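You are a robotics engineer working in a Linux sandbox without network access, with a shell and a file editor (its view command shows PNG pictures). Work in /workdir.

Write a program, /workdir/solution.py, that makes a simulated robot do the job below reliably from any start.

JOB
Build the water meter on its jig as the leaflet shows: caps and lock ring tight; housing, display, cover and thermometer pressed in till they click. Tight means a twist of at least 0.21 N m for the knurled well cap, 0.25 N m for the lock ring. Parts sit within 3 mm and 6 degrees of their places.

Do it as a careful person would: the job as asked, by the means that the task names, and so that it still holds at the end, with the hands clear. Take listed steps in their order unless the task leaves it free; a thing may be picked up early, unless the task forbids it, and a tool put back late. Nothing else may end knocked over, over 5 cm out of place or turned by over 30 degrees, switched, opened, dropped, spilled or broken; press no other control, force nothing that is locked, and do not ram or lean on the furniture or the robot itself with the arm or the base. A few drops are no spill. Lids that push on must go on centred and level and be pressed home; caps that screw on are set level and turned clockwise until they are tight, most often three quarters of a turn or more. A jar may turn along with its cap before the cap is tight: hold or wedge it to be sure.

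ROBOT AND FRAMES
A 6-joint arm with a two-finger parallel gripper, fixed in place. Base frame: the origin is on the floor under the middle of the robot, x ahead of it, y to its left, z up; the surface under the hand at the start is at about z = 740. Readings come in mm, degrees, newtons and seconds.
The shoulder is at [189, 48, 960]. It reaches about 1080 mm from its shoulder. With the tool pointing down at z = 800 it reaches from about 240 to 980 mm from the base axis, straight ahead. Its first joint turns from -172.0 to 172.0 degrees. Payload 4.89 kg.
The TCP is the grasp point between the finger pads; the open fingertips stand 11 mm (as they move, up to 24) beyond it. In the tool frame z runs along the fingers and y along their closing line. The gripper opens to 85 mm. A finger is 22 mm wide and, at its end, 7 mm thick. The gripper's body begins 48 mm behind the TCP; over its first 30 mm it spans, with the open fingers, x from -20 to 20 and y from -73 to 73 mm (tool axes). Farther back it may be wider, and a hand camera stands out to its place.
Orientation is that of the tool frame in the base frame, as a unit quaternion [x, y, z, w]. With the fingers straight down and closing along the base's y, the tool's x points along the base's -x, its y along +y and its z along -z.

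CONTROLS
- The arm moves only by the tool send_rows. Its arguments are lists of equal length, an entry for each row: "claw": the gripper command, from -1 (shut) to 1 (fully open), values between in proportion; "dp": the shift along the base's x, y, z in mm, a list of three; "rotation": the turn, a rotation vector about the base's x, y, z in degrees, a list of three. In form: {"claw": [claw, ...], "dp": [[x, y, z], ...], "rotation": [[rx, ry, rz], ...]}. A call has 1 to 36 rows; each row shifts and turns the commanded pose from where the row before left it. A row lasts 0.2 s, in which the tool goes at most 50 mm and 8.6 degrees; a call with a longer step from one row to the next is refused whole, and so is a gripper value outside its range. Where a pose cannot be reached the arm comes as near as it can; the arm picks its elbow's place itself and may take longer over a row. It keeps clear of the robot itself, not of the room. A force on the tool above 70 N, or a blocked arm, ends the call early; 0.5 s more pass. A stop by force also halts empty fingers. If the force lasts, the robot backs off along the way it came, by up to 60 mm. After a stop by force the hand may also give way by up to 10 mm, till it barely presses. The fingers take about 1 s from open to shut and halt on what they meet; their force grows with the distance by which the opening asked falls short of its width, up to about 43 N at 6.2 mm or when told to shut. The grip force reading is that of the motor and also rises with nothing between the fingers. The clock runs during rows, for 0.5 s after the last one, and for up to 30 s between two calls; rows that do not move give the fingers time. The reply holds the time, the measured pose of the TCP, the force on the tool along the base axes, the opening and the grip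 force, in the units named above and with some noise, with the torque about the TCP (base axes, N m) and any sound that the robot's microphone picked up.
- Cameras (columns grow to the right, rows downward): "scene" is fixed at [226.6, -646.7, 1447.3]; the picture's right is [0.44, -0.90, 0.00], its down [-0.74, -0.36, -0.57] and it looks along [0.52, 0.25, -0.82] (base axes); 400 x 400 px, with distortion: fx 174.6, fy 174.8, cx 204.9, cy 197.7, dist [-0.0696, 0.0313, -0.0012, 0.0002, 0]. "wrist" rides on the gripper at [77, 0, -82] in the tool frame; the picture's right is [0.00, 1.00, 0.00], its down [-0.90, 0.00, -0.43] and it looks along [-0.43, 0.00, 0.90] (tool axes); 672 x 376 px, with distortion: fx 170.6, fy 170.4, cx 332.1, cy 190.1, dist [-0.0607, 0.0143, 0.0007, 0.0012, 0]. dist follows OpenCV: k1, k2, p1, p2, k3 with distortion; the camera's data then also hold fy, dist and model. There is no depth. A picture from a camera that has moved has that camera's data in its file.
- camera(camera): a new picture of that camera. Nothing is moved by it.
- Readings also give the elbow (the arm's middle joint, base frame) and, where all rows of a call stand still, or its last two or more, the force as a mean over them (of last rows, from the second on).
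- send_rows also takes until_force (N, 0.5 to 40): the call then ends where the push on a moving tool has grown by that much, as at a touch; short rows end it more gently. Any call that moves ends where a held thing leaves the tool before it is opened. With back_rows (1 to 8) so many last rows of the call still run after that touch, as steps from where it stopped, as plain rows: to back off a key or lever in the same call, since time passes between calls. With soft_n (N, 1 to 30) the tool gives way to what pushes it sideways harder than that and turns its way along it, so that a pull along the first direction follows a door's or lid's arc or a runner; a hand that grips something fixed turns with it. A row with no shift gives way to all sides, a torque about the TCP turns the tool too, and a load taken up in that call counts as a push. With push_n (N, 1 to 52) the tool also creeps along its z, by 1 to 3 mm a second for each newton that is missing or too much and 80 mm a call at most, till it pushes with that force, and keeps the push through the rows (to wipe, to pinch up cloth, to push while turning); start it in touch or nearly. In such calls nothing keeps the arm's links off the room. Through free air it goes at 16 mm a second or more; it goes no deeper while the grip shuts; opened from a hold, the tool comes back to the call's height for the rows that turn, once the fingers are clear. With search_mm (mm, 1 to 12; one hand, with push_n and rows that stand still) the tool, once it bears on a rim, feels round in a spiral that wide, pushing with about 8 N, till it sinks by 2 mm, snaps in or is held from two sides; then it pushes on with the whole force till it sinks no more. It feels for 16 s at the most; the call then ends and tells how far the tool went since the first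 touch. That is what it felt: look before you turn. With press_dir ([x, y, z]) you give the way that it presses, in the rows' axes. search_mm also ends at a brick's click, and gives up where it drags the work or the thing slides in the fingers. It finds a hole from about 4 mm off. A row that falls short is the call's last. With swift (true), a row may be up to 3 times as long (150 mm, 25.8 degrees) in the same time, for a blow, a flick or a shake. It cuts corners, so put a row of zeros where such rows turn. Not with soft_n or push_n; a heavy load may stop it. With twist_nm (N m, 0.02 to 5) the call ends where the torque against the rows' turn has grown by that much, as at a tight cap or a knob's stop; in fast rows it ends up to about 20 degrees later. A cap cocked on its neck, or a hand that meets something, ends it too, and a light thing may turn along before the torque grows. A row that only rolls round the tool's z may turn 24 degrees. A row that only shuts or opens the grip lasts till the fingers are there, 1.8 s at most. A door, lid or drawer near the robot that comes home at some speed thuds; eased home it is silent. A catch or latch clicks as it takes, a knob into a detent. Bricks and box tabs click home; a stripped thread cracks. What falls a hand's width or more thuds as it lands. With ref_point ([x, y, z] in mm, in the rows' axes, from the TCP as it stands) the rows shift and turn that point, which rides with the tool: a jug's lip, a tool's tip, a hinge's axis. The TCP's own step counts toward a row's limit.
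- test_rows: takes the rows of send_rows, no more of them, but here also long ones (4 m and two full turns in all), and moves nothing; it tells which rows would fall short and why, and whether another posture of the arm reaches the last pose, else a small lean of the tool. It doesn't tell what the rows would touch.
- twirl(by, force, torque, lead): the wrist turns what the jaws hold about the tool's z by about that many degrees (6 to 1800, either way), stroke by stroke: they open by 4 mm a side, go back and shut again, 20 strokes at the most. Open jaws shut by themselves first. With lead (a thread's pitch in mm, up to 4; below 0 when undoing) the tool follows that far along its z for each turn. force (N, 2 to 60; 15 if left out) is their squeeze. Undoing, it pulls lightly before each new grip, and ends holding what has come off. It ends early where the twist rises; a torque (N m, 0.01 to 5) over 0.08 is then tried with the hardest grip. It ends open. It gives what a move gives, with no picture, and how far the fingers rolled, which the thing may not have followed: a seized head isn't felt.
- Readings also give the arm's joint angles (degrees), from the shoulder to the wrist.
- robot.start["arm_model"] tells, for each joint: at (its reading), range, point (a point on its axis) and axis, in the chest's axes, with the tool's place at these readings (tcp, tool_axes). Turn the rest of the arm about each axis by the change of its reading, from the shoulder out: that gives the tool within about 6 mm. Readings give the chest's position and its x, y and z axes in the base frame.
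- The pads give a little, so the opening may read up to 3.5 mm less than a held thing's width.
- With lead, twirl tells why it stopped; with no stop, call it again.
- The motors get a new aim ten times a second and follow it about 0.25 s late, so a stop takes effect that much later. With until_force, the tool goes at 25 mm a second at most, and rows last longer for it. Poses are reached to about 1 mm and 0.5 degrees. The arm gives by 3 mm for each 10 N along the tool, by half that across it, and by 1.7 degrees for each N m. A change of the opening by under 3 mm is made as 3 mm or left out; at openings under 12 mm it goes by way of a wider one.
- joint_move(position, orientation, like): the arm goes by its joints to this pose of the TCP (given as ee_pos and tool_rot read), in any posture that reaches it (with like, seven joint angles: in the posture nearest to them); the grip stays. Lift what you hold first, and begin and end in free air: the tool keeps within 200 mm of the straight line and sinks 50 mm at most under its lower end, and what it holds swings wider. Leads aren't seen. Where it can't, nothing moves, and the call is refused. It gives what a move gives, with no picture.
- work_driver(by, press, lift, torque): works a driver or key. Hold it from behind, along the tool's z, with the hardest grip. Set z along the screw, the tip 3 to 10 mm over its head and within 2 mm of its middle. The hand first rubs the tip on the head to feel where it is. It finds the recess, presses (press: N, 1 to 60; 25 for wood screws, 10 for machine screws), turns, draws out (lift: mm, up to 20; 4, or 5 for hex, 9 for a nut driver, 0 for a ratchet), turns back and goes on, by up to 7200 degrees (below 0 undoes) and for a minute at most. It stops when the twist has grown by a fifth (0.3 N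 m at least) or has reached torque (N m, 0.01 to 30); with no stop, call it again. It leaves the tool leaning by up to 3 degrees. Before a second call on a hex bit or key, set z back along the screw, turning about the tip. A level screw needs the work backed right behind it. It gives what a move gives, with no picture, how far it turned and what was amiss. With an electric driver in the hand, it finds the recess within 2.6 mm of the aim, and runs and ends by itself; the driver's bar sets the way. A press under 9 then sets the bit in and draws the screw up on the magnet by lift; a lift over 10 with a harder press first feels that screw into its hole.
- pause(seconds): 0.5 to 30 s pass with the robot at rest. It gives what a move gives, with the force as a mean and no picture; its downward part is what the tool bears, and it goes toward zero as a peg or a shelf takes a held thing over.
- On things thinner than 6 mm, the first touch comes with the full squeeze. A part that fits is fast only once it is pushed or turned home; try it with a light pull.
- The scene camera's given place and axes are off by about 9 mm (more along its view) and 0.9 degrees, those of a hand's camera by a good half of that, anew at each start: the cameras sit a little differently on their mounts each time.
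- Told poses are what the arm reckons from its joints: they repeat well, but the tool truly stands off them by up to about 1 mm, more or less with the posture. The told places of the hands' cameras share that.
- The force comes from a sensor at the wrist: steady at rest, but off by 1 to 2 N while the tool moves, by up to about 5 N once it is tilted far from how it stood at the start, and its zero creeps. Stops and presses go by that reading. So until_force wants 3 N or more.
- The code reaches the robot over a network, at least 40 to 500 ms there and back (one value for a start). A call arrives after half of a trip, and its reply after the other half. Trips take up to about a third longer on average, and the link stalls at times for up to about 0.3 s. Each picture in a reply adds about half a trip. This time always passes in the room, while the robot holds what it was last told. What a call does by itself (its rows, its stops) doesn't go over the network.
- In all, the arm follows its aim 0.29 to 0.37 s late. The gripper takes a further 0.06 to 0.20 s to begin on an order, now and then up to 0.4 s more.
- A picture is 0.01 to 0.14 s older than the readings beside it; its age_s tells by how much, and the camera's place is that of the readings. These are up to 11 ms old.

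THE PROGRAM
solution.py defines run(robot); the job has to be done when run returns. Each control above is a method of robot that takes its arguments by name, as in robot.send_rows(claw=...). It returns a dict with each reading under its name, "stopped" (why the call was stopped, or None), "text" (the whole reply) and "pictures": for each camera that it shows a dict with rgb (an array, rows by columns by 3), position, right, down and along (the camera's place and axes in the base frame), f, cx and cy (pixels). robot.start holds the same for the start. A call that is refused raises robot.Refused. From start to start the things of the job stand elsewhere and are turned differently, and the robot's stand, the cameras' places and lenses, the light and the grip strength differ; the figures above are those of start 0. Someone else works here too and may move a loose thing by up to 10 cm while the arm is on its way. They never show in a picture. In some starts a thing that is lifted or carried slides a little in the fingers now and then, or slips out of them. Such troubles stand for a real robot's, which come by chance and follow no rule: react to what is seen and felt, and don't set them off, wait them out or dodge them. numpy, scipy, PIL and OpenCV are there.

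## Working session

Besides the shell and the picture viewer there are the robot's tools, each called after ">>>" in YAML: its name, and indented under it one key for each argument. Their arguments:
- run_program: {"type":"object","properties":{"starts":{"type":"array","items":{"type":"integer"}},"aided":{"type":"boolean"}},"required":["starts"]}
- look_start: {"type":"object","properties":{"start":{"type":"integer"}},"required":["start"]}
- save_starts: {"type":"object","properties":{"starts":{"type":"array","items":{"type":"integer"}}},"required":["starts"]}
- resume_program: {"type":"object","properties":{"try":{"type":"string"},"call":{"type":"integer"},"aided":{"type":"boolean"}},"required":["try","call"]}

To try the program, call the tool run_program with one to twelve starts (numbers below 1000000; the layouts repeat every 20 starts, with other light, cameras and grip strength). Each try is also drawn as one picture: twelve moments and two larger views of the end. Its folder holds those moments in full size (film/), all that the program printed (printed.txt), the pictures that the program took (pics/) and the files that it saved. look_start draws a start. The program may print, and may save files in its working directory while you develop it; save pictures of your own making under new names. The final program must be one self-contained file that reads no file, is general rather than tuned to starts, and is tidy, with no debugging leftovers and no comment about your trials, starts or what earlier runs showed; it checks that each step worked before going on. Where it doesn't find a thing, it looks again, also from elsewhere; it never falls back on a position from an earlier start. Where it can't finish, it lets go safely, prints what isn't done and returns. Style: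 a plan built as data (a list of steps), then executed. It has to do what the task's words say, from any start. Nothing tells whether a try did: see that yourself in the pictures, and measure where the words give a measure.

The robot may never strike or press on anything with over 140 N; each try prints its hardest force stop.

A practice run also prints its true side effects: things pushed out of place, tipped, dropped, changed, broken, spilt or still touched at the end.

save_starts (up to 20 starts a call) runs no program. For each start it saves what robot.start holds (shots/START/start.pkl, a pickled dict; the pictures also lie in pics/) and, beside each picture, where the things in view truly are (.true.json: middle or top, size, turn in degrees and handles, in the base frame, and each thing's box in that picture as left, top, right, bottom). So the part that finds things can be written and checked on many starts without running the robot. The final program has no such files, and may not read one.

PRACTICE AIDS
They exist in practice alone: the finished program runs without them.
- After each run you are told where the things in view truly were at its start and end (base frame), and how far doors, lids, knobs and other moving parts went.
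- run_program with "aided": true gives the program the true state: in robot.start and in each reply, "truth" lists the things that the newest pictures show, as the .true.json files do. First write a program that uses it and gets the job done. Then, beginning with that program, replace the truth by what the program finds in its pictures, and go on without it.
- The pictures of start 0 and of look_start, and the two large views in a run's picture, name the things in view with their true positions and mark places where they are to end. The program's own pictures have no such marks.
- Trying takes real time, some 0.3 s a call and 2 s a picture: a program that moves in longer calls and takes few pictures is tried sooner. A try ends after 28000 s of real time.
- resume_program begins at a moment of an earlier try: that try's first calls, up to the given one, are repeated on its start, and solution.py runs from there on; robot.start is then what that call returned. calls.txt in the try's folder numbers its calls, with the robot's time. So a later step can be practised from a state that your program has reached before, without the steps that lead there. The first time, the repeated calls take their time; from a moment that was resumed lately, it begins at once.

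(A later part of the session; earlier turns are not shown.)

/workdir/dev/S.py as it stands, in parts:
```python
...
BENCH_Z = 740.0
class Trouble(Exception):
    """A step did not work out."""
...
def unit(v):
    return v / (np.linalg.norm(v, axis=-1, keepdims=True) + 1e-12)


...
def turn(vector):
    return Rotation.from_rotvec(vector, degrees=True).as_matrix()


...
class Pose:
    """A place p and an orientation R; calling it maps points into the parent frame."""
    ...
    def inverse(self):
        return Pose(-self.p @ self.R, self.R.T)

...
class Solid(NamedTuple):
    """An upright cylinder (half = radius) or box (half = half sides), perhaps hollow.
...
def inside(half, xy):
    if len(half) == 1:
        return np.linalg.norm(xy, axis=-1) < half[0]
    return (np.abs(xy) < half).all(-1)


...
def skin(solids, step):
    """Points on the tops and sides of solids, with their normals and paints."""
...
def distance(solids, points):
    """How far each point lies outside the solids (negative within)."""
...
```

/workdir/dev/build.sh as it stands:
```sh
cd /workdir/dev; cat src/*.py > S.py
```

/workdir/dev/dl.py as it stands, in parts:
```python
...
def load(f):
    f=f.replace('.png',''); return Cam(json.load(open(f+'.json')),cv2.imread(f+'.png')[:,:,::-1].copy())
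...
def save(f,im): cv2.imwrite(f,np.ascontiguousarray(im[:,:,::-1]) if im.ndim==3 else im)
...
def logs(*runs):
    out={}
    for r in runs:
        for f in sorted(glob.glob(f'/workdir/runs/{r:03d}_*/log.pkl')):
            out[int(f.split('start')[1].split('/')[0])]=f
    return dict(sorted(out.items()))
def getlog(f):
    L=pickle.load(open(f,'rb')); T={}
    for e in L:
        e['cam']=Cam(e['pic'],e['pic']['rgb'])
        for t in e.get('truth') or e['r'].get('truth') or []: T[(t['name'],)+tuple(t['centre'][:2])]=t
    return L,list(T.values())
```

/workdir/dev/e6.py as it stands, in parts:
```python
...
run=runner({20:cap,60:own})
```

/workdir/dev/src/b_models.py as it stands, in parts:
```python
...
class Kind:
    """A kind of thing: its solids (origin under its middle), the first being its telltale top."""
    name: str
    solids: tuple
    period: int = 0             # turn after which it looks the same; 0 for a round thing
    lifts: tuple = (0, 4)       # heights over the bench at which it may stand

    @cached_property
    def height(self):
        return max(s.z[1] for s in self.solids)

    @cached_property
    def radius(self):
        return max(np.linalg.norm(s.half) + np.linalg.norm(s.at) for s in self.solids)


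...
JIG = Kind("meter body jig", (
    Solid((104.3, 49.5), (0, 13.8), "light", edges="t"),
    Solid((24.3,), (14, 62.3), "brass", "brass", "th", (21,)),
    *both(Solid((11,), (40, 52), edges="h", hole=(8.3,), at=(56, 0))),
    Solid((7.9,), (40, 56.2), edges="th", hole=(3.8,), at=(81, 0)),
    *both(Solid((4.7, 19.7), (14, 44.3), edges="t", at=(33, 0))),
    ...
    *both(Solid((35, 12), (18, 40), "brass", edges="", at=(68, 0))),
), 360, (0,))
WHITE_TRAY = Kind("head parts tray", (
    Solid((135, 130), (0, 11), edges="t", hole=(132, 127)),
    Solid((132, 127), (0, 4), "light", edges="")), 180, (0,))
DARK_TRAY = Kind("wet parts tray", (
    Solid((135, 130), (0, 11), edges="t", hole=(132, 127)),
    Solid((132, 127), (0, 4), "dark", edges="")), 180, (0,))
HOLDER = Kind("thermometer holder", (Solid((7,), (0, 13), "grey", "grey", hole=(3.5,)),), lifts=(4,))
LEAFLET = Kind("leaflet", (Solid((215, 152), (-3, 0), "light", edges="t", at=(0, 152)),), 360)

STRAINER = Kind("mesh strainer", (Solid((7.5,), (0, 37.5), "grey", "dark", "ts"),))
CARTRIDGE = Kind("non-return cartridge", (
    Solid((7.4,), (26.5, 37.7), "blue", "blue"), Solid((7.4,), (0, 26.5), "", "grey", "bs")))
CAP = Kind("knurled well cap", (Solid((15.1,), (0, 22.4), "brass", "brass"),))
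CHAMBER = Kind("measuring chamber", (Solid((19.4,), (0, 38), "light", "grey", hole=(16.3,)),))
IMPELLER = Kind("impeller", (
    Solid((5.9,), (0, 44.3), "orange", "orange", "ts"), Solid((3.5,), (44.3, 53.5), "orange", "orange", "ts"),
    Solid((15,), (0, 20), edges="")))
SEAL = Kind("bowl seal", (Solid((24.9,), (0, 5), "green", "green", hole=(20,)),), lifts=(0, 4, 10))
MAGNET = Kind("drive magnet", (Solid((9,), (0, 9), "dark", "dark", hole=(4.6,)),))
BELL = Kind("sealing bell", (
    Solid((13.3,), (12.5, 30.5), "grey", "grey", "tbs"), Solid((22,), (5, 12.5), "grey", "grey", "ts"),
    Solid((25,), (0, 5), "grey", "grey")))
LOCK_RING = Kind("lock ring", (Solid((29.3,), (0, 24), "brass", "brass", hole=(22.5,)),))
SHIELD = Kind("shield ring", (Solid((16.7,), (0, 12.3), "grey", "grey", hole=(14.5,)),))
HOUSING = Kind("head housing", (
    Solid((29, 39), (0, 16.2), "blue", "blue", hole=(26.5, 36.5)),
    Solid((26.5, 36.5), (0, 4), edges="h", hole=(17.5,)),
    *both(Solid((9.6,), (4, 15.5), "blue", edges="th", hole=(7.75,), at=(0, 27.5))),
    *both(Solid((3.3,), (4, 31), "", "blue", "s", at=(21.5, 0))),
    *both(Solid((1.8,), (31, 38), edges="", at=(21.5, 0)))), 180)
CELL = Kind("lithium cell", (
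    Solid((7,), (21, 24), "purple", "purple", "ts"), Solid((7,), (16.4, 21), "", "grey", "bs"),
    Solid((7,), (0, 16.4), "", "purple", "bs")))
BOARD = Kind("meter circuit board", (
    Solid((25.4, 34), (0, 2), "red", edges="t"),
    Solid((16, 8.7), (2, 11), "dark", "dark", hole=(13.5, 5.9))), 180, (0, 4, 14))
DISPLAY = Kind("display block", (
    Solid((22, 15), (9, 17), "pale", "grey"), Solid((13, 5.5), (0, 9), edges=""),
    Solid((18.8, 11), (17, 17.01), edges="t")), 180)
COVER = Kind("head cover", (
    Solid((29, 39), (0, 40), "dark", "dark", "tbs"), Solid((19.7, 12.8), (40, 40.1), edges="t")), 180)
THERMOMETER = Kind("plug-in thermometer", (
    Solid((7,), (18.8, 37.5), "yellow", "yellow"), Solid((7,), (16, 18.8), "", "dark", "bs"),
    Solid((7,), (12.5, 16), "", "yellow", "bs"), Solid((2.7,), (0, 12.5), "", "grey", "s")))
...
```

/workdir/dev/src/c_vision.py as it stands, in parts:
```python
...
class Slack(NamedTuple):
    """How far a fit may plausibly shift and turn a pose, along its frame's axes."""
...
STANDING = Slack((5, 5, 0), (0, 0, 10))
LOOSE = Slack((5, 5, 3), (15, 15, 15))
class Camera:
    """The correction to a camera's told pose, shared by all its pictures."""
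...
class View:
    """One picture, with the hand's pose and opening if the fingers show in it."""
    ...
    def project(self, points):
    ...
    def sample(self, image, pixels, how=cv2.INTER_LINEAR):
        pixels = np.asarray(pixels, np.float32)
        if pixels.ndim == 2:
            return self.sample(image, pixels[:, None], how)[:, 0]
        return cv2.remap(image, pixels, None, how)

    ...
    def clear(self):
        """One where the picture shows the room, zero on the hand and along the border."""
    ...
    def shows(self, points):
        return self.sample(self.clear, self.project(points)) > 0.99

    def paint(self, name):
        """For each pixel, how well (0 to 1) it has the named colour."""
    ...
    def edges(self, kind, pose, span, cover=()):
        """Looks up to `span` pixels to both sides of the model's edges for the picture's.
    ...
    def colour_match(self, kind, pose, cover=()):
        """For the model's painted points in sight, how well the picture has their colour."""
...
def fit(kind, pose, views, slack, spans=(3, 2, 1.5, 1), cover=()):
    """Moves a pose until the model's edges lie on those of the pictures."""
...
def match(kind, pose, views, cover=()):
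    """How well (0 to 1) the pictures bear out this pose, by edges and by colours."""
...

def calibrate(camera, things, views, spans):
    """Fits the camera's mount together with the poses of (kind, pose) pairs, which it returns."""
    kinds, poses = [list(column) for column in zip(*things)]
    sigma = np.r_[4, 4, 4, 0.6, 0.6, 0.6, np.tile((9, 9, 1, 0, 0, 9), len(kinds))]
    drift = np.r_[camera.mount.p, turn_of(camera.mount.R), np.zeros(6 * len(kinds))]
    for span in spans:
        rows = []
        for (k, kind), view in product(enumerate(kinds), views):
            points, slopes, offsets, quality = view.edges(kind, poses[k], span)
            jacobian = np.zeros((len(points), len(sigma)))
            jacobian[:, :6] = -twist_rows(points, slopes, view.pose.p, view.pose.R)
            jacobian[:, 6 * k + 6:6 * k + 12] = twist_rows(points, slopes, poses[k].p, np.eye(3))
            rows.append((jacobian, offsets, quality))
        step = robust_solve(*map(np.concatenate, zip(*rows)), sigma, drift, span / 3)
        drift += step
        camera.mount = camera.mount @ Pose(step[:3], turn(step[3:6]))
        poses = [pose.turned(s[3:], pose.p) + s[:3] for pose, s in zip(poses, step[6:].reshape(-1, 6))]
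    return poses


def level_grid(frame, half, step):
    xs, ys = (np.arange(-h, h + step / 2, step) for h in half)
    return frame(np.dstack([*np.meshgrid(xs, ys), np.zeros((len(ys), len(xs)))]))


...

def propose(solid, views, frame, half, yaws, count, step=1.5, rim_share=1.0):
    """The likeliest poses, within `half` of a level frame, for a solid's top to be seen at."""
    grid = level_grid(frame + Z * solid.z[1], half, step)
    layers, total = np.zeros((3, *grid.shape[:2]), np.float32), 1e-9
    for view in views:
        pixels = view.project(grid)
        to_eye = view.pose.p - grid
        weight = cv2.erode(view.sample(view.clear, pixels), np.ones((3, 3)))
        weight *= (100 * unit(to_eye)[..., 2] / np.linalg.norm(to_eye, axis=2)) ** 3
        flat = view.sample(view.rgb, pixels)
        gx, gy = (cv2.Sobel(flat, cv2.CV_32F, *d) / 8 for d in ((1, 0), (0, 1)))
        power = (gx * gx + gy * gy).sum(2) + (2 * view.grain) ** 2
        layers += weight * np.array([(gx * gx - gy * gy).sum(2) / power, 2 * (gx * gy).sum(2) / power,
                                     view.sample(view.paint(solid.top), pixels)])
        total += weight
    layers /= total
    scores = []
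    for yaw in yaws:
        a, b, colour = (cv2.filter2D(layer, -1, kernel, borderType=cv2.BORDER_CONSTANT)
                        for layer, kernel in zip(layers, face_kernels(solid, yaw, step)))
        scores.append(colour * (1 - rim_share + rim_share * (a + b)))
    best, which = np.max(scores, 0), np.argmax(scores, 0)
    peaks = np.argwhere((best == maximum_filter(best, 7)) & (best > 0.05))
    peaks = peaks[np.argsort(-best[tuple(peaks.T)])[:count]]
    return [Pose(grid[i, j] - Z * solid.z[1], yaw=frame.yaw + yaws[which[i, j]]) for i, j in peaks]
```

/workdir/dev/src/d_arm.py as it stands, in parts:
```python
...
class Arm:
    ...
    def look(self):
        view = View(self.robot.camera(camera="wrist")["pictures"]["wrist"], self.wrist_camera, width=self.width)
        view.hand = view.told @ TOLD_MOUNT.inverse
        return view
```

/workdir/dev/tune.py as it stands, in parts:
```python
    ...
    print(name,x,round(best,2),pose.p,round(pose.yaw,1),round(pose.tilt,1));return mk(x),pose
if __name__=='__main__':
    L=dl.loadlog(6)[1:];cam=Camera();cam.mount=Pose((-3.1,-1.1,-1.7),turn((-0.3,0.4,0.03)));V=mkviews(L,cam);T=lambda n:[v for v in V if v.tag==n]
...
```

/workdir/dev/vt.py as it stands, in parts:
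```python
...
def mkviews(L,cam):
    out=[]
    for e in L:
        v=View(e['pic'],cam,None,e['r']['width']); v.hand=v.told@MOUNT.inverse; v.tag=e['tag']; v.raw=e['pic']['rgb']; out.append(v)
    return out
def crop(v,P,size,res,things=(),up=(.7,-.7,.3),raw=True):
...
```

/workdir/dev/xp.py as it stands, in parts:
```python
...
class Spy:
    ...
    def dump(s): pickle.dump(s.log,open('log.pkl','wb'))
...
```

```bash
cd /workdir/dev
python - <<'E'
s=open('src/b_models.py').read()
s=s.replace('''    lifts: tuple = (0, 4)       # heights over the bench at which it may stand
''','''    stand: float = 0            # height of the stand that its tray has for it
    topples: tuple = ((0, 90, 0), (180, 0, 0))      # turns into the other ways in which it can rest
''')
s=s.replace("), 360, (0,))","), 360)").replace("180, (0,))","180)").replace(",), lifts=(4,))",",), topples=())")
s=s.replace("lifts=(0, 4, 10))","stand=10, topples=())").replace("180, (0, 4, 14))","180, 14, ())")
s=s.replace('''"grey", "grey", hole=(14.5,)),))''','''"grey", "grey", hole=(14.5,)),), topples=((0, 90, 0),))''')
s=s.replace('''"dark", "dark", hole=(4.6,)),))''','''"dark", "dark", hole=(4.6,)),), topples=((0, 90, 0),))''')
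s=s.replace('''(17, 17.01), edges="t")), 180)''','''(17, 17.01), edges="t")), 180,
    topples=((37, 0, 0), (90, 0, 0), (180, 0, 0)))''')
s=s.replace('''(40, 40.1), edges="t")), 180)''','''(40, 40.1), edges="t")), 180,
    topples=((90, 0, 0), (0, 90, 0)))''')
s=s.replace('''at=(21.5, 0)))), 180)''','''at=(21.5, 0)))), 180, topples=((90, 0, 0), (0, 90, 0)))''')
s=s.replace('''LEAFLET = Kind("leaflet", (Solid((215, 152), (-3, 0), "light", edges="t", at=(0, 152)),), 360)''','''LEAFLET = Kind("leaflet", (Solid((212, 150), (-3, 0), "light", edges="t", at=(0, 150)),), 360)
LEAFLET_LEAN = 63''')
open('src/b_models.py','w').write(s)
s=open('src/c_vision.py').read()
s=s.replace("sigma = np.r_[4, 4, 4, 0.6, 0.6, 0.6,","sigma = np.r_[8, 8, 8, 0.8, 0.8, 0.8,")
open('src/c_vision.py','w').write(s)
E
git mv 2>/dev/null; mv src/d_arm.py src/e_arm.py
cat > src/d_scene.py <<'E'


# ---------------------------------------------------------------- the scene

SURE, FAIR = 0.5, 0.22      # matches that settle where a thing is, and that do if nothing is better


@dataclass(eq=False)
class Thing:
    kind: Kind
    pose: Pose = None       # None while it is lost or in the hand

    @property
    def middle(self):
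        return self.pose(Z * self.kind.height / 2)

    def points(self, step):
        return self.pose(skin(self.kind.solids, step)[0])


class Relief:
    """The heights of things over the bench, on a millimetre grid round the jig."""
    HALF = np.array([700, 500])

    def __init__(self, frame, things):
        self.frame, self.widened = frame, {}
        self.heights = np.full(2 * self.HALF + 1, BENCH_Z, np.float32)
        for thing in things:
            points = thing.points(1.2)
            np.maximum.at(self.heights, self.cells(points), points[:, 2])

    def cells(self, points):
        xy = np.clip(self.frame.inverse(points)[..., :2], -self.HALF, self.HALF) + self.HALF
        return tuple(np.moveaxis(np.round(xy).astype(int), -1, 0))

    def at(self, points, margin=1):
        """The greatest height within `margin` of each point."""
        if margin not in self.widened:
            disc = cv2.getStructuringElement(cv2.MORPH_ELLIPSE, (2 * margin + 1,) * 2)
            self.widened[margin] = cv2.dilate(self.heights, disc)
        return self.widened[margin][self.cells(points)]

    def gap(self, points, margin):
        """How far the points could sink before one came within `margin` of a thing's side."""
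        return np.min(points[:, 2] - self.at(points, margin))


def nearest_views(views, point, count=4):
    showing = [view for view in views if view.shows(point[None])[0]]
    return sorted(showing, key=lambda view: np.linalg.norm(view.pose.p - point))[:count]


def lowest(kind, R):
    """How far below its origin a thing reaches in this orientation."""
    points = skin(kind.solids, 1.2)[0]
    return 0 if R[2, 2] > 0.9999 else -(points @ R[2]).min()


def best_fit(kind, seeds, views, slack=STANDING):
    fits = [fit(kind, seed, views, slack) for seed in seeds]
    return max(((match(kind, pose, views), pose) for pose in fits), key=lambda pair: pair[0], default=(0, None))


def find_bench(views):
    """A level frame in the middle of the blue mat, with y pointing away from the robot."""
    grid = level_grid(Pose((600, -200, BENCH_Z)), (900, 1100), 5)
    mat = np.any([view.sample(view.paint("mat") * view.clear, view.project(grid)) > 0.9 for view in views], 0)
    mat = cv2.morphologyEx(mat.astype(np.uint8), cv2.MORPH_OPEN, np.ones((3, 3)))
    count, labels, stats, _ = cv2.connectedComponentsWithStats(cv2.dilate(mat, np.ones((5, 5))))
    if count < 2:
        raise Trouble("the bench is not in sight")
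    points = grid[(labels == 1 + stats[1:, cv2.CC_STAT_AREA].argmax()) & (mat > 0)]
    middle, (length, depth), yaw = cv2.minAreaRect(points[:, :2].astype(np.float32))
    bench = Pose((*middle, BENCH_Z), yaw=yaw + 90 * (length < depth))
    return bench if bench.R[:2, 1] @ middle > 0 else bench @ Pose(yaw=180)


def find_jig(views, bench):
    seeds = propose(JIG.solids[0], views, bench, (260, 260), np.arange(-24, 25, 4), 5, 3)
    return best_fit(JIG, seeds, views, Slack((9, 9, 0), (0, 0, 5)))


class Scene:
    """What is known to be on the bench."""
    AREA = (520, 260)

    def __init__(self, jig):
        self.jig = Thing(JIG, jig)
        self.trays, self.fixtures, self.parts = [], [], []

    @property
    def frame(self):
        return Pose((*self.jig.pose.p[:2], BENCH_Z), self.jig.pose.R)

    @property
    def things(self):
        return [thing for thing in (self.jig, *self.trays, *self.fixtures, *self.parts) if thing.pose]

    def relief(self, without=None):
        return Relief(self.frame, [thing for thing in self.things if thing is not without])

    def ground(self, point):
        on_tray = any(inside(tray.kind.solids[0].half, tray.pose.inverse(point)[:2]) for tray in self.trays)
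        return BENCH_Z + on_tray * WHITE_TRAY.solids[1].z[1]

    def cover(self, point, without=None):
        """The things near a point, which may hide something there."""
        return [(thing.kind.solids, thing.pose) for thing in (self.jig, *self.parts) if thing.pose
                and thing is not without and np.linalg.norm(thing.middle - point) < thing.kind.radius + 70]

    def find_furniture(self, views):
        for kind, side in ((WHITE_TRAY, 1), (DARK_TRAY, -1)):
            top = kind.solids[0]._replace(top=kind.solids[1].top, hole=())
            seeds = propose(top, views, self.frame @ Pose((300 * side, -60, 0)), (270, 230),
                            np.arange(-30, 31, 2), 3, 3)
            score, pose = best_fit(kind, seeds, views)
            if score < FAIR / 2:
                raise Trouble(f"the {kind.name} is not in sight")
            self.trays.append(Thing(kind, pose))
        length = LEAFLET.solids[0].half[0]
        seeds = propose(Solid((length, 20), (0, 0), "light"), views, self.frame @ Pose((0, 130, 0)),
                        (450, 80), np.arange(-10, 11, 1), 3, 3)
        seeds = [seed @ Pose((0, -20, 0), turn(X * LEAFLET_LEAN)) for seed in seeds]
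        self.fixtures.append(Thing(LEAFLET, best_fit(LEAFLET, seeds, views, Slack((20, 9, 0), (0, 0, 3)))[1]))

    def is_free(self, kind, pose):
        """Whether a thing could be there without cutting into a known one."""
        points = pose(skin(kind.solids, 3)[0])
        return all(np.mean(distance(solids, place.inverse(points)) < -1.5) < 0.03
                   for solids, place in self.cover(pose.p) + [
                       (thing.kind.solids, thing.pose) for thing in self.fixtures if thing.pose])

    def judged(self, kind, pose, views, slack):
        """A pose fitted to the pictures nearest to it, with its match."""
        views = nearest_views(views, pose(Z * kind.height / 2))
        if not views:
            return 0, pose
        cover = self.cover(pose.p)
        pose = fit(kind, pose, views, slack, cover=cover)
        return match(kind, pose, views, cover) * min(1, 0.6 + 0.2 * len(views)), pose

    def upright_finds(self, kind, views, frame, half):
        yaws = np.arange(0, kind.period or 1, 5)
        for stand in {0, kind.stand}:
            for seed in propose(kind.solids[0], views, frame + Z * (stand or 3), half, yaws, 6, rim_share=0.8):
                seed.p[2] = BENCH_Z + stand if stand else self.ground(seed.p)
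                score, pose = self.judged(kind, seed, views, STANDING)
                yield score, pose
                if kind.period and score > FAIR / 2:
                    score, pose = self.judged(kind, pose, views, LOOSE)
                    if pose.tilt > 3:
                        yield 0.92 * score, pose

    def strange_spots(self, views, frame, half):
        """The places at which all pictures show something that no known thing explains."""
        grid = level_grid(frame, half, 2)
        grid[..., 2] = Relief(self.frame, [self.jig, *self.trays]).at(grid) + 6
        known = np.vstack([thing.pose(skin(tuple(solid for solid in thing.kind.solids if
                                                 min(solid.half) < 40 or solid.hole), 1.2)[0])
                           for thing in self.things if thing.kind is not LEAFLET])
        odd, seen = 0, 1e-3
        for view in views:
            free = view.clear.copy()
            columns, rows = np.round(view.project(known)).astype(int).T
            within = (columns >= 0) & (rows >= 0) & (columns < free.shape[1]) & (rows < free.shape[0])
            free[rows[within], columns[within]] = 0
            pixels = view.project(grid)
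            flat = view.sample(view.rgb, pixels)
            usual = cv2.medianBlur((255 * flat).astype(np.uint8), 41) / 255
            contrast = np.linalg.norm(flat - usual, axis=2) / (0.25 * np.linalg.norm(usual, axis=2) + 3 * view.grain)
            weight = view.sample(cv2.erode(free, np.ones((3, 3))), pixels)
            weight *= (200 / np.linalg.norm(view.pose.p - grid, axis=2)) ** 3
            odd, seen = odd + weight * np.minimum(contrast, 1), seen + weight
        odd = (odd / (seen + 0.1) > 0.6) & (self.relief().at(grid) < grid[..., 2])
        count, labels = cv2.connectedComponents(
            cv2.morphologyEx(cv2.morphologyEx(odd.astype(np.uint8), cv2.MORPH_OPEN, np.ones((2, 2))),
                             cv2.MORPH_CLOSE, np.ones((3, 3))))
        spots = sorted((grid[labels == k] for k in range(1, count)), key=len, reverse=True)
        return [spot.mean(0) - 6 * Z for spot in spots if 15 < len(spot) < 2000][:8]

    def toppled_finds(self, kind, views, spots):
        for spot, topple in product(spots, kind.topples):
            near, seeds = nearest_views(views, spot, 2), []
            for yaw in range(0, 1 if topple[0] == 180 and not kind.period else 360, 15):
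                R = turn(Z * yaw) @ turn(topple)
                body = (skin(kind.solids, 3)[0] @ R.T).mean(0)
                seed = Pose(spot - body * (1, 1, 0) + Z * lowest(kind, R), R)
                seeds.append((rough_match(kind, seed, near), seed))
            for score, seed in sorted(seeds, key=lambda pair: -pair[0])[:3]:
                if score > 0.1:
                    _, pose = self.judged(kind, seed, views, STANDING)
                    yield self.judged(kind, pose, views, Slack((3, 3, 1.5), (5, 5, 8)))

    def assign(self, finds, least):
        for score, kind, pose in sorted(finds, key=lambda find: -find[0]):
            lost = [thing for thing in self.parts if thing.kind is kind and not thing.pose]
            if lost and score > least and self.is_free(kind, pose):
                lost[0].pose = pose

    def lost_kinds(self):
        return list(dict.fromkeys(thing.kind for thing in self.parts if not thing.pose))

    def find_parts(self, views, frame=None, half=AREA):
        """Looks for the parts whose places are unknown: first standing, then lying."""
        frame = frame or self.frame @ Pose((0, -60, 0))
        finds = [(score, kind, pose) for kind in self.lost_kinds()
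                 for score, pose in self.upright_finds(kind, views, frame, half)]
        self.assign(finds, SURE)
        if self.lost_kinds():
            spots = self.strange_spots(views, frame, half)
            finds += [(0.9 * score, kind, pose) for kind in self.lost_kinds()
                      for score, pose in self.toppled_finds(kind, views, spots)]
            self.assign(finds, FAIR)
        return finds
E
python - <<'E'
s=open('src/c_vision.py').read()
s=s.replace('''def calibrate(''','''def rough_match(kind, pose, views):
    """Like match, but forgiving of a pose that is a few millimetres off."""
    colours = np.concatenate([view.colour_match(kind, pose) for view in views] + [np.zeros(1)])
    if colours.mean() < 0.2:
        return 0.0
    quality = np.concatenate([view.edges(kind, pose, 3)[3] for view in views] + [np.zeros(1)])
    return float(quality.mean() * colours.mean())


def calibrate(''')
open('src/c_vision.py','w').write(s)
E
sh build.sh; cat > t4.py <<'E'
from vt import *
import time,sys
KINDS=[STRAINER,CARTRIDGE,CAP,CAP,CHAMBER,IMPELLER,SEAL,MAGNET,BELL,LOCK_RING,SHIELD,HOUSING,CELL,CELL,BOARD,DISPLAY,THERMOMETER,COVER,HOLDER]
def report(sc,T,finds,verbose=False):
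    out=[]
    for th in sc.parts:
        ts=[t for t in T if t['name']==th.kind.name]; mine=sorted([f for f in finds if f[1] is th.kind],key=lambda f:-f[0])
        if not th.pose: out.append(f'{th.kind.name} LOST {[round(f[0],2) for f in mine[:2]]}'); continue
        s=[f[0] for f in mine if f[2] is th.pose][0]
        others=[o for o in sc.parts if o.kind is th.kind and o.pose]
        r=max([f[0] for f in mine if all(np.linalg.norm(f[2](Z*th.kind.height/2)-o.middle)>5 for o in others)],default=0)
        if not ts: out.append(f'{th.kind.name[-6:]} {s:.2f}/{r:.2f}?'); continue
        t=min(ts,key=lambda t:np.linalg.norm(t['centre']-th.middle)); e=np.linalg.norm(t['centre']-th.middle); dt=abs(t['tilt']-th.pose.tilt)
        bad=e>2.8 or dt>3
        if bad or s<.45 or r>.6*s or verbose: out.append(f'{th.kind.name[-6:]} {s:.2f}/{r:.2f}'+(f' BAD e{e:.1f} tilt {th.pose.tilt:.0f}/{t["tilt"]}' if bad else ''))
    print('   ','; '.join(out))
if __name__=='__main__':
  for s,f in dl.logs(7,8).items():
    if len(sys.argv)>1 and str(s) not in sys.argv[1:]: continue
    L,T=dl.getlog(f);cam=Camera();V=mkviews(L,cam);t0=time.time()
    st=pickle.load(open(f'../shots/{s}/start.pkl','rb')); bench=find_bench([View(st['pictures']['scene'],Camera()),V[0]])
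    sj,jig=find_jig([V[1]],bench); vs=V[2:]
    jig,=calibrate(cam,[(JIG,jig)],vs,(8,6,5,4,4,3,3,2,2,1.5,1))
    sc=Scene(jig); sc.find_furniture(vs)
    P=calibrate(cam,[(t.kind,t.pose) for t in (sc.jig,*sc.trays)],vs,(2,1.5,1,1))
    for t,p in zip((sc.jig,*sc.trays),P): t.pose=p
    lf=sc.fixtures[0].pose; tl=[t for t in T if 'leaflet' in t['name']]
    print(s,'bench',sc.frame.inverse(bench.p)[:2].round(),round(bench.yaw),'jig',round(sj,2),sc.jig.pose.p,cam.mount.p,'leaf',sc.frame.inverse(lf.p).round(),round(lf.yaw,1),[(sc.frame.inverse(t['centre']).round()[:2],t['yaw']) for t in tl[:1]],round(time.time()-t0))
    sc.parts=[Thing(k) for k in KINDS]; finds=sc.find_parts(vs); report(sc,T,finds); print('    t',round(time.time()-t0),flush=True)
    pickle.dump((sc,cam),open(f'scene_{s}.pk','wb'))
E
python t4.py 0 19 14
```

```text
0 bench [-8. 61.] -135 jig 0.51 [ 633.4  -370.33  740.35] [1.21 0.34 3.01] leaf [-125.  117.    0.] -134.6 [(array([-126.,  211.]), -135.0)] 6
    ll cap 0.61/0.44; ll cap 0.59/0.44; magnet 0.35/0.21; m cell 0.54/0.45; m cell 0.54/0.45;  board 0.53/0.34; plug-in thermometer LOST [0.07, 0.07]; holder 0.61/0.25?
    t 76
14 bench [16. 70.] -136 jig 0.51 [ 597.46 -264.3   739.06] [-5.84 -2.49 -9.07] leaf [ 92. 155.   0.] -134.1 [(array([ 90., 251.]), -134.0)] 6
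    rainer 0.45/0.35; ll cap 0.55/0.37; ll cap 0.53/0.37; peller 0.45/0.20; ousing 0.37/0.13; m cell 0.39/0.00; m cell 0.33/0.00;  board 0.48/0.30; plug-in thermometer LOST [0.06, 0.06];  cover 0.59/0.37; holder 0.40/0.34?
    t 86
19 bench [-20.  57.] -135 jig 0.4 [ 773.96 -299.75  739.72] [ -2.91  -1.03 -12.33] leaf [-59. 159.   0.] -136.9 [] 6
    impeller LOST [0.22, 0.18]; ousing 0.45/0.14; m cell 0.57/0.38; m cell 0.57/0.38;  block 0.38/0.33 BAD e2.5 tilt 7/37; plug-in thermometer LOST [0.14, 0.13]; holder 0.72/0.39?
    t 89
```

```bash
cd /workdir/dev; cat > t5.py <<'E'
from vt import *
import sys,time
ims=[]
for s in map(int,sys.argv[1:]):
    L,T=dl.getlog(dl.logs(7,8)[s]); sc,cam=pickle.load(open(f'scene_{s}.pk','rb')); V=mkviews(L,cam)[2:]
    for t in sc.things: t.kind=[k for k in vars(S).values() if isinstance(k,Kind) and k.name==t.kind.name][0]
    for t in sc.parts:
        if t.pose and t.kind is DISPLAY and s==19: t.pose=None
    t0=time.time(); spots=sc.strange_spots(V,sc.frame@Pose((0,-60,0)),Scene.AREA); print(s,[sc.frame.inverse(p).round().tolist() for p in spots],time.time()-t0)
    for K in (THERMOMETER,DISPLAY)[:1+(s==19)]:
        t=[t for t in T if t['name']==K.name][0]; P=np.array(t['centre']); print('  true',sc.frame.inverse(P).round(),t['yaw'],t['tilt'],t['foot_top_z'])
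        near=[p for p in spots if np.linalg.norm(p-P)<25]
        F=sorted(sc.toppled_finds(K,V,near),key=lambda f:-f[0]); print([(round(f[0],2),sc.frame.inverse(f[1](Z*K.height/2)).round(1).tolist(),round(f[1].tilt)) for f in F])
        for v in nearest_views(V,P): ims.append(crop(v,P,70,.3,[(K,F[0][1])] if F else []))
dl.save('a.png',dl.grid(ims,4))
E
python t5.py 0 14 19
```

```text
0 [[-131.0, 119.0, -0.0], [304.0, -223.0, -0.0], [319.0, -86.0, 4.0], [299.0, -12.0, 4.0], [-185.0, -164.0, 4.0], [-226.0, 29.0, 6.0], [30.0, -248.0, 0.0], [-267.0, -182.0, 4.0]] 3.449276924133301
  true [ 202. -185.   11.] -32.0 90 [744.0, 758.0]
[]
14 [[69.0, 152.0, 0.0], [-272.0, -148.0, 3.0], [-331.0, -221.0, -0.0], [72.0, -258.0, 0.0], [295.0, 22.0, 3.0], [-193.0, -95.0, 3.0], [-438.0, -18.0, 4.0], [-279.0, -8.0, 3.0]] 1.5686371326446533
  true [180. -85.  13.] -146.0 96 [744.0, 762.0]
[]
19 [[392.0, -87.0, 4.0], [-202.0, 41.0, 4.0], [322.0, 44.0, 4.0], [-199.0, -144.0, 4.0], [44.0, -256.0, -0.0], [262.0, 27.0, 4.0], [367.0, 89.0, 0.0], [334.0, -46.0, 4.0]] 1.6324231624603271
  true [332. -53.  11.] 127.0 90 [744.0, 758.0]
[(0.15, [335.4, -46.5, 12.9], 91), (0.15, [334.4, -43.1, 12.7], 91), (0.14, [333.9, -45.4, 23.2], 174), (0.11, [336.1, -43.7, 10.0], 92)]
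  true [ 131. -131.    9.] 154.0 37 [734.0, 765.0]
[]
```

View /workdir/dev/a.png

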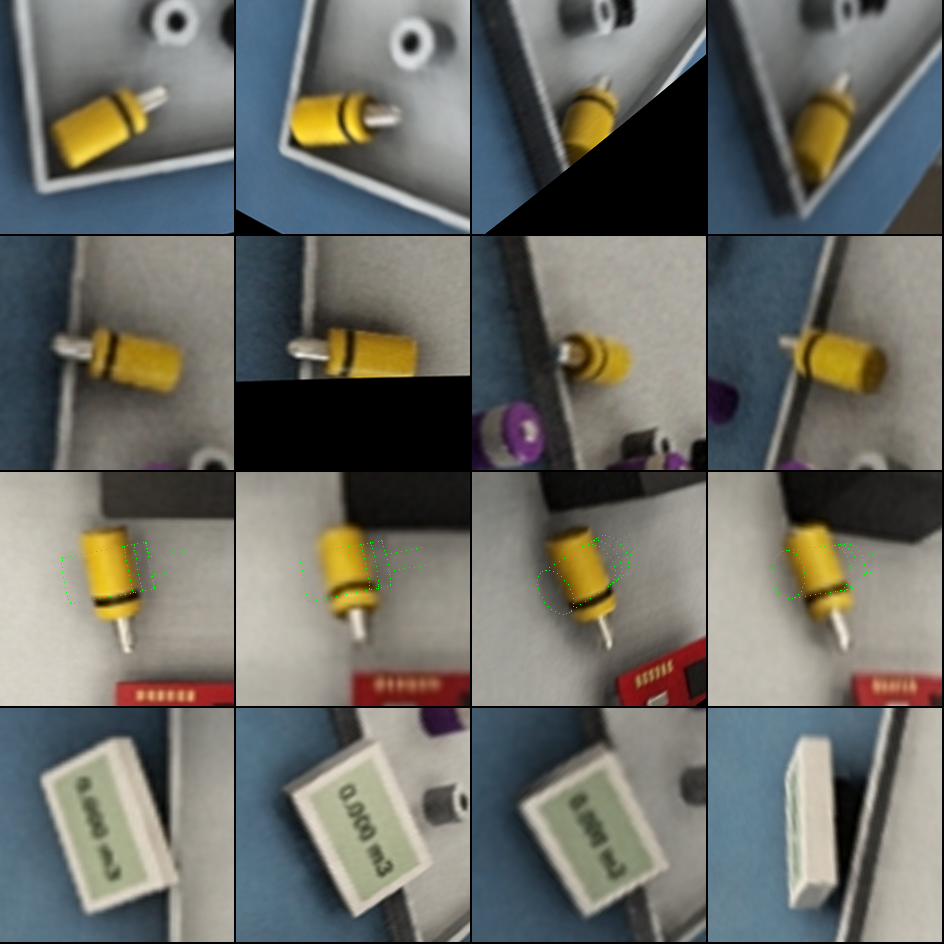

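```bash
cd /workdir/dev; python - <<'E'
s=open('src/d_scene.py').read()
a=s.index('    def upright_finds'); b=s.index('    def assign')
s=s[:a]+'''    def upright_finds(self, kind, views, frame, half):
        for stand in {0, kind.stand}:
            for seed in propose(kind.solids[0], views, frame + Z * (stand or 3), half,
                                np.arange(0, kind.period or 1, 5), 6):
                seed.p[2] = BENCH_Z + stand if stand else self.ground(seed.p)
                score, pose = self.judged(kind, seed, views, STANDING)
                yield score, pose
                if kind.period and score > FAIR / 2:
                    score, pose = self.judged(kind, pose, views, LOOSE)
                    if pose.tilt > 3:
                        yield 0.92 * score, pose

    def toppled_finds(self, kind, views, frame, half):
        for topple in kind.topples:
            resting = Pose(R=turn(topple))
            resting.p[2] = -resting(skin(kind.solids, 1.2)[0])[:, 2].min()
            points = resting(skin(kind.solids[:1], 1.2)[0])
            low, high = points.min(0), points.max(0)
            middle, is_round = (low + high) / 2, topple[0] == 180 and not kind.period
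            shadow = Solid(tuple((high - low)[:2 - is_round] / 2), (0, middle[2]), kind.solids[0].side or "red")
            for seed in propose(shadow, views, frame + 3 * Z, half, np.arange(0, 1 if is_round else 180, 10), 5):
                seed.p[2] = self.ground(seed.p)
                for yaw in (0, 180)[:2 - is_round]:
                    _, pose = self.judged(kind, seed @ Pose(yaw=yaw) @ (resting - middle * (1, 1, 0)), views, STANDING)
                    score, pose = self.judged(kind, pose, views, Slack((3, 3, 1.5), (5, 5, 8)))
                    yield 0.9 * score, pose

'''+s[b:]
a=s.index("            spots = self.strange"); b=s.index("            self.assign(finds, FAIR)")
s=s[:a]+'''            finds += [(score, kind, pose) for kind in self.lost_kinds()
                      for score, pose in self.toppled_finds(kind, views, frame, half)]
'''+s[b:]
a=s.index('def lowest('); b=s.index('def best_fit')
s=s[:a]+s[b:]
open('src/d_scene.py','w').write(s)
s=open('src/c_vision.py').read()
a=s.index('def rough_match'); b=s.index('def calibrate')
s=s[:a]+s[b:]
s=s.replace('''step=1.5, rim_share=1.0):''','''step=1.5):''').replace("colour * (1 - rim_share + rim_share * (a + b))","colour * (0.2 + a + b)")
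s=s.replace('''    for view in views:
        pixels = view.project(grid)
        to_eye = view.pose.p - grid
        weight = cv2.erode(view.sample(view.clear, pixels), np.ones((3, 3)))
        weight *= (100 * unit(to_eye)[..., 2] / np.linalg.norm(to_eye, axis=2)) ** 3
''','''    coarse = cv2.resize(grid, None, fx=1 / 6, fy=1 / 6)
    for view in views:
        pixels, to_eye = view.project(coarse), view.pose.p - coarse
        weight = (100 * unit(to_eye)[..., 2] / np.linalg.norm(to_eye, axis=2)) ** 3
        weight *= cv2.erode(1.0 * (pixels[..., 0] != -99), np.ones((3, 3)))
        pixels, weight = (cv2.resize(a.astype(np.float32), None, fx=6, fy=6) for a in (pixels, weight))
        weight *= cv2.erode(view.sample(view.clear, pixels), np.ones((3, 3)))
''')
s=s.replace('''    grid = level_grid(frame + Z * solid.z[1], half, step)
''','''    grid = level_grid(frame + Z * solid.z[1], half, step)
    grid = grid[:len(grid) // 6 * 6, :grid.shape[1] // 6 * 6]
''')
s=s.replace('''        power = (gx * gx + gy * gy).sum(2) + (2 * view.grain) ** 2
        layers += weight * np.array([(gx * gx - gy * gy).sum(2) / power, 2 * (gx * gy).sum(2) / power,
                                     view.sample(view.paint(solid.top), pixels)])
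''','''        xx, yy, xy = (cv2.transform(a, np.ones((1, 3))) for a in (gx * gx, gy * gy, gx * gy))
        power = xx + yy + float(2 * view.grain) ** 2
        layers += weight * np.array([(xx - yy) / power, 2 * xy / power, view.sample(view.paint(solid.top), pixels)])
''')
open('src/c_vision.py','w').write(s)
s=open('src/b_models.py').read()
s=s.replace('Solid((25.4, 34), (0, 2), "red", edges="t")','Solid((25.4, 34), (0, 2), "red", "red", "t")')
open('src/b_models.py','w').write(s)
E
sed -i 's/kind.solids\[0\].side or "red"/kind.solids[0].side/' src/d_scene.py; sh build.sh; export OMP_NUM_THREADS=1; (python t4.py 0 1 3 4 5 7 8 > o1.txt 2>&1 & python t4.py 11 12 13 14 15 17 19 > o2.txt 2>&1; wait); cat o1.txt o2.txt | sed 's/bench.*jig/jig/'
```

```text
0 jig 0.51 [ 633.4  -370.33  740.35] [1.21 0.34 3.01] leaf [-125.  117.    0.] -134.6 [(array([-126.,  211.]), -135.0)] 7
    ll cap 0.61/0.44; ll cap 0.59/0.44; magnet 0.36/0.35 BAD e147.8 tilt 91/0; m cell 0.54/0.45; m cell 0.54/0.45; ometer 0.44/0.27; holder 0.61/0.26?
    t 75
1 jig 0.61 [ 632.56 -228.79  740.04] [ 0.11 -1.95 -8.45] leaf [150. 131.   0.] -135.7 [(array([101., 226.]), -136.0)] 6
    magnet 0.58/0.53 BAD e290.1 tilt 88/0; ousing 0.40/0.10; m cell 0.44/0.11; ometer 0.49/0.30; holder 0.70/0.29?
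    t 67
3 jig 0.7 [ 527.01 -336.44  740.84] [ 0.33  1.53 -0.45] leaf [ 24. 167.   0.] -134.6 [] 7
    ll cap 0.62/0.50; ll cap 0.59/0.50; d ring 0.44/0.44 BAD e263.2 tilt 90/0; ometer 0.55/0.28?;  cover 0.64/0.16?; holder 0.62/0.20?
    t 55
4 jig 0.47 [ 668.21 -406.89  739.79] [ 0.21 -0.28  7.93] leaf [ 78. 101.  -0.] -133.9 [(array([ 73., 194.]), -134.0)] 6
    ll cap 0.67/0.45; ll cap 0.54/0.45; magnet 0.55/0.49 BAD e109.9 tilt 90/0; holder 0.60/0.30?
    t 51
5 jig 0.51 [ 739.64 -335.4   740.72] [-1.26  6.46 11.77] leaf [-106.  150.    0.] -133.0 [] 5
    peller 0.27/0.19 BAD e764.2 tilt 88/0; ometer 0.49/0.28?; holder 0.62/0.22?
    t 49
7 jig 0.55 [ 597.75 -264.62  739.68] [ 0.7  -3.58  2.91] leaf [-69. 106.  -0.] -133.2 [] 5
    ll cap 0.71/0.48; ll cap 0.65/0.48; ousing 0.41/0.13; m cell 0.51/0.47; m cell 0.51/0.47; ometer 0.45/0.30?;  cover 0.60/0.32?; holder 0.67/0.17?
    t 64
8 jig 0.56 [ 633.5  -371.16  739.88] [-5.01 -1.3   6.31] leaf [ 70. 128.   0.] -140.2 [(array([ 78., 220.]), -140.0)] 7
    non-return cartridge LOST [0.19, 0.17]; m cell 0.22/0.14; holder 0.67/0.32?
    t 65
11 jig 0.7 [ 597.12 -194.03  739.86] [ 5.38  5.42 -0.23] leaf [-33. 159.   0.] -132.5 [] 6
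    ousing 0.29/0.11; m cell 0.62/0.46; m cell 0.62/0.46; holder 0.63/0.24?
    t 67
12 jig 0.55 [ 563.02 -370.82  739.87] [ 0.62  8.11 -3.69] leaf [-70. 147.   0.] -133.2 [] 6
    ousing 0.36/0.14; ometer 0.52/0.27?;  cover 0.71/0.16?; holder 0.72/0.23?
    t 57
13 jig 0.64 [ 667.51 -335.97  740.64] [-1.   -1.1  -5.96] leaf [-64. 143.  -0.] -130.7 [(array([-75., 235.]), -131.0)] 6
    tridge 0.41/0.12; magnet 0.55/0.55 BAD e216.3 tilt 90/0; ousing 0.32/0.07; m cell 0.55/0.42; m cell 0.55/0.42; ometer 0.50/0.34; holder 0.55/0.26?
    t 73
14 jig 0.51 [ 597.46 -264.3   739.06] [-5.84 -2.49 -9.07] leaf [ 92. 155.   0.] -134.1 [(array([ 90., 251.]), -134.0)] 6
    rainer 0.45/0.37; ll cap 0.55/0.35; ll cap 0.53/0.35; peller 0.45/0.23; magnet 0.50/0.50 BAD e180.4 tilt 89/0; ousing 0.37/0.13; m cell 0.39/0.08; m cell 0.33/0.08; ometer 0.51/0.32;  cover 0.59/0.37; holder 0.40/0.34?
    t 76
15 jig 0.67 [ 668.54 -336.24  741.06] [-3.52 -0.57 -1.29] leaf [ 40. 157.   0.] -136.9 [(array([ -4., 255.]), -137.0)] 5
    tridge 0.39/0.19; magnet 0.53/0.53 BAD e263.6 tilt 90/0; g bell 0.44/0.27; k ring 0.54/0.18 BAD e1.6 tilt 179/0; ousing 0.39/0.14; m cell 0.41/0.18; ometer 0.43/0.28; holder 0.45/0.27?
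    t 77
17 jig 0.71 [ 526.44 -265.69  740.03] [-2.19 -3.94 -0.62] leaf [-41. 144.   0.] -135.5 [] 6
    ll cap 0.69/0.48; ll cap 0.66/0.48; m cell 0.56/0.45; m cell 0.56/0.45; ometer 0.42/0.30 BAD e1.4 tilt 93/96; holder 0.61/0.22?
    t 55
19 jig 0.4 [ 773.98 -299.77  739.75] [ -2.9   -0.79 -12.33] leaf [-59. 159.   0.] -136.9 [] 5
    impeller LOST [0.23, 0.22]; m cell 0.57/0.38; m cell 0.57/0.38;  block 0.69/0.53; ometer 0.48/0.29; holder 0.72/0.39?
    t 71
```

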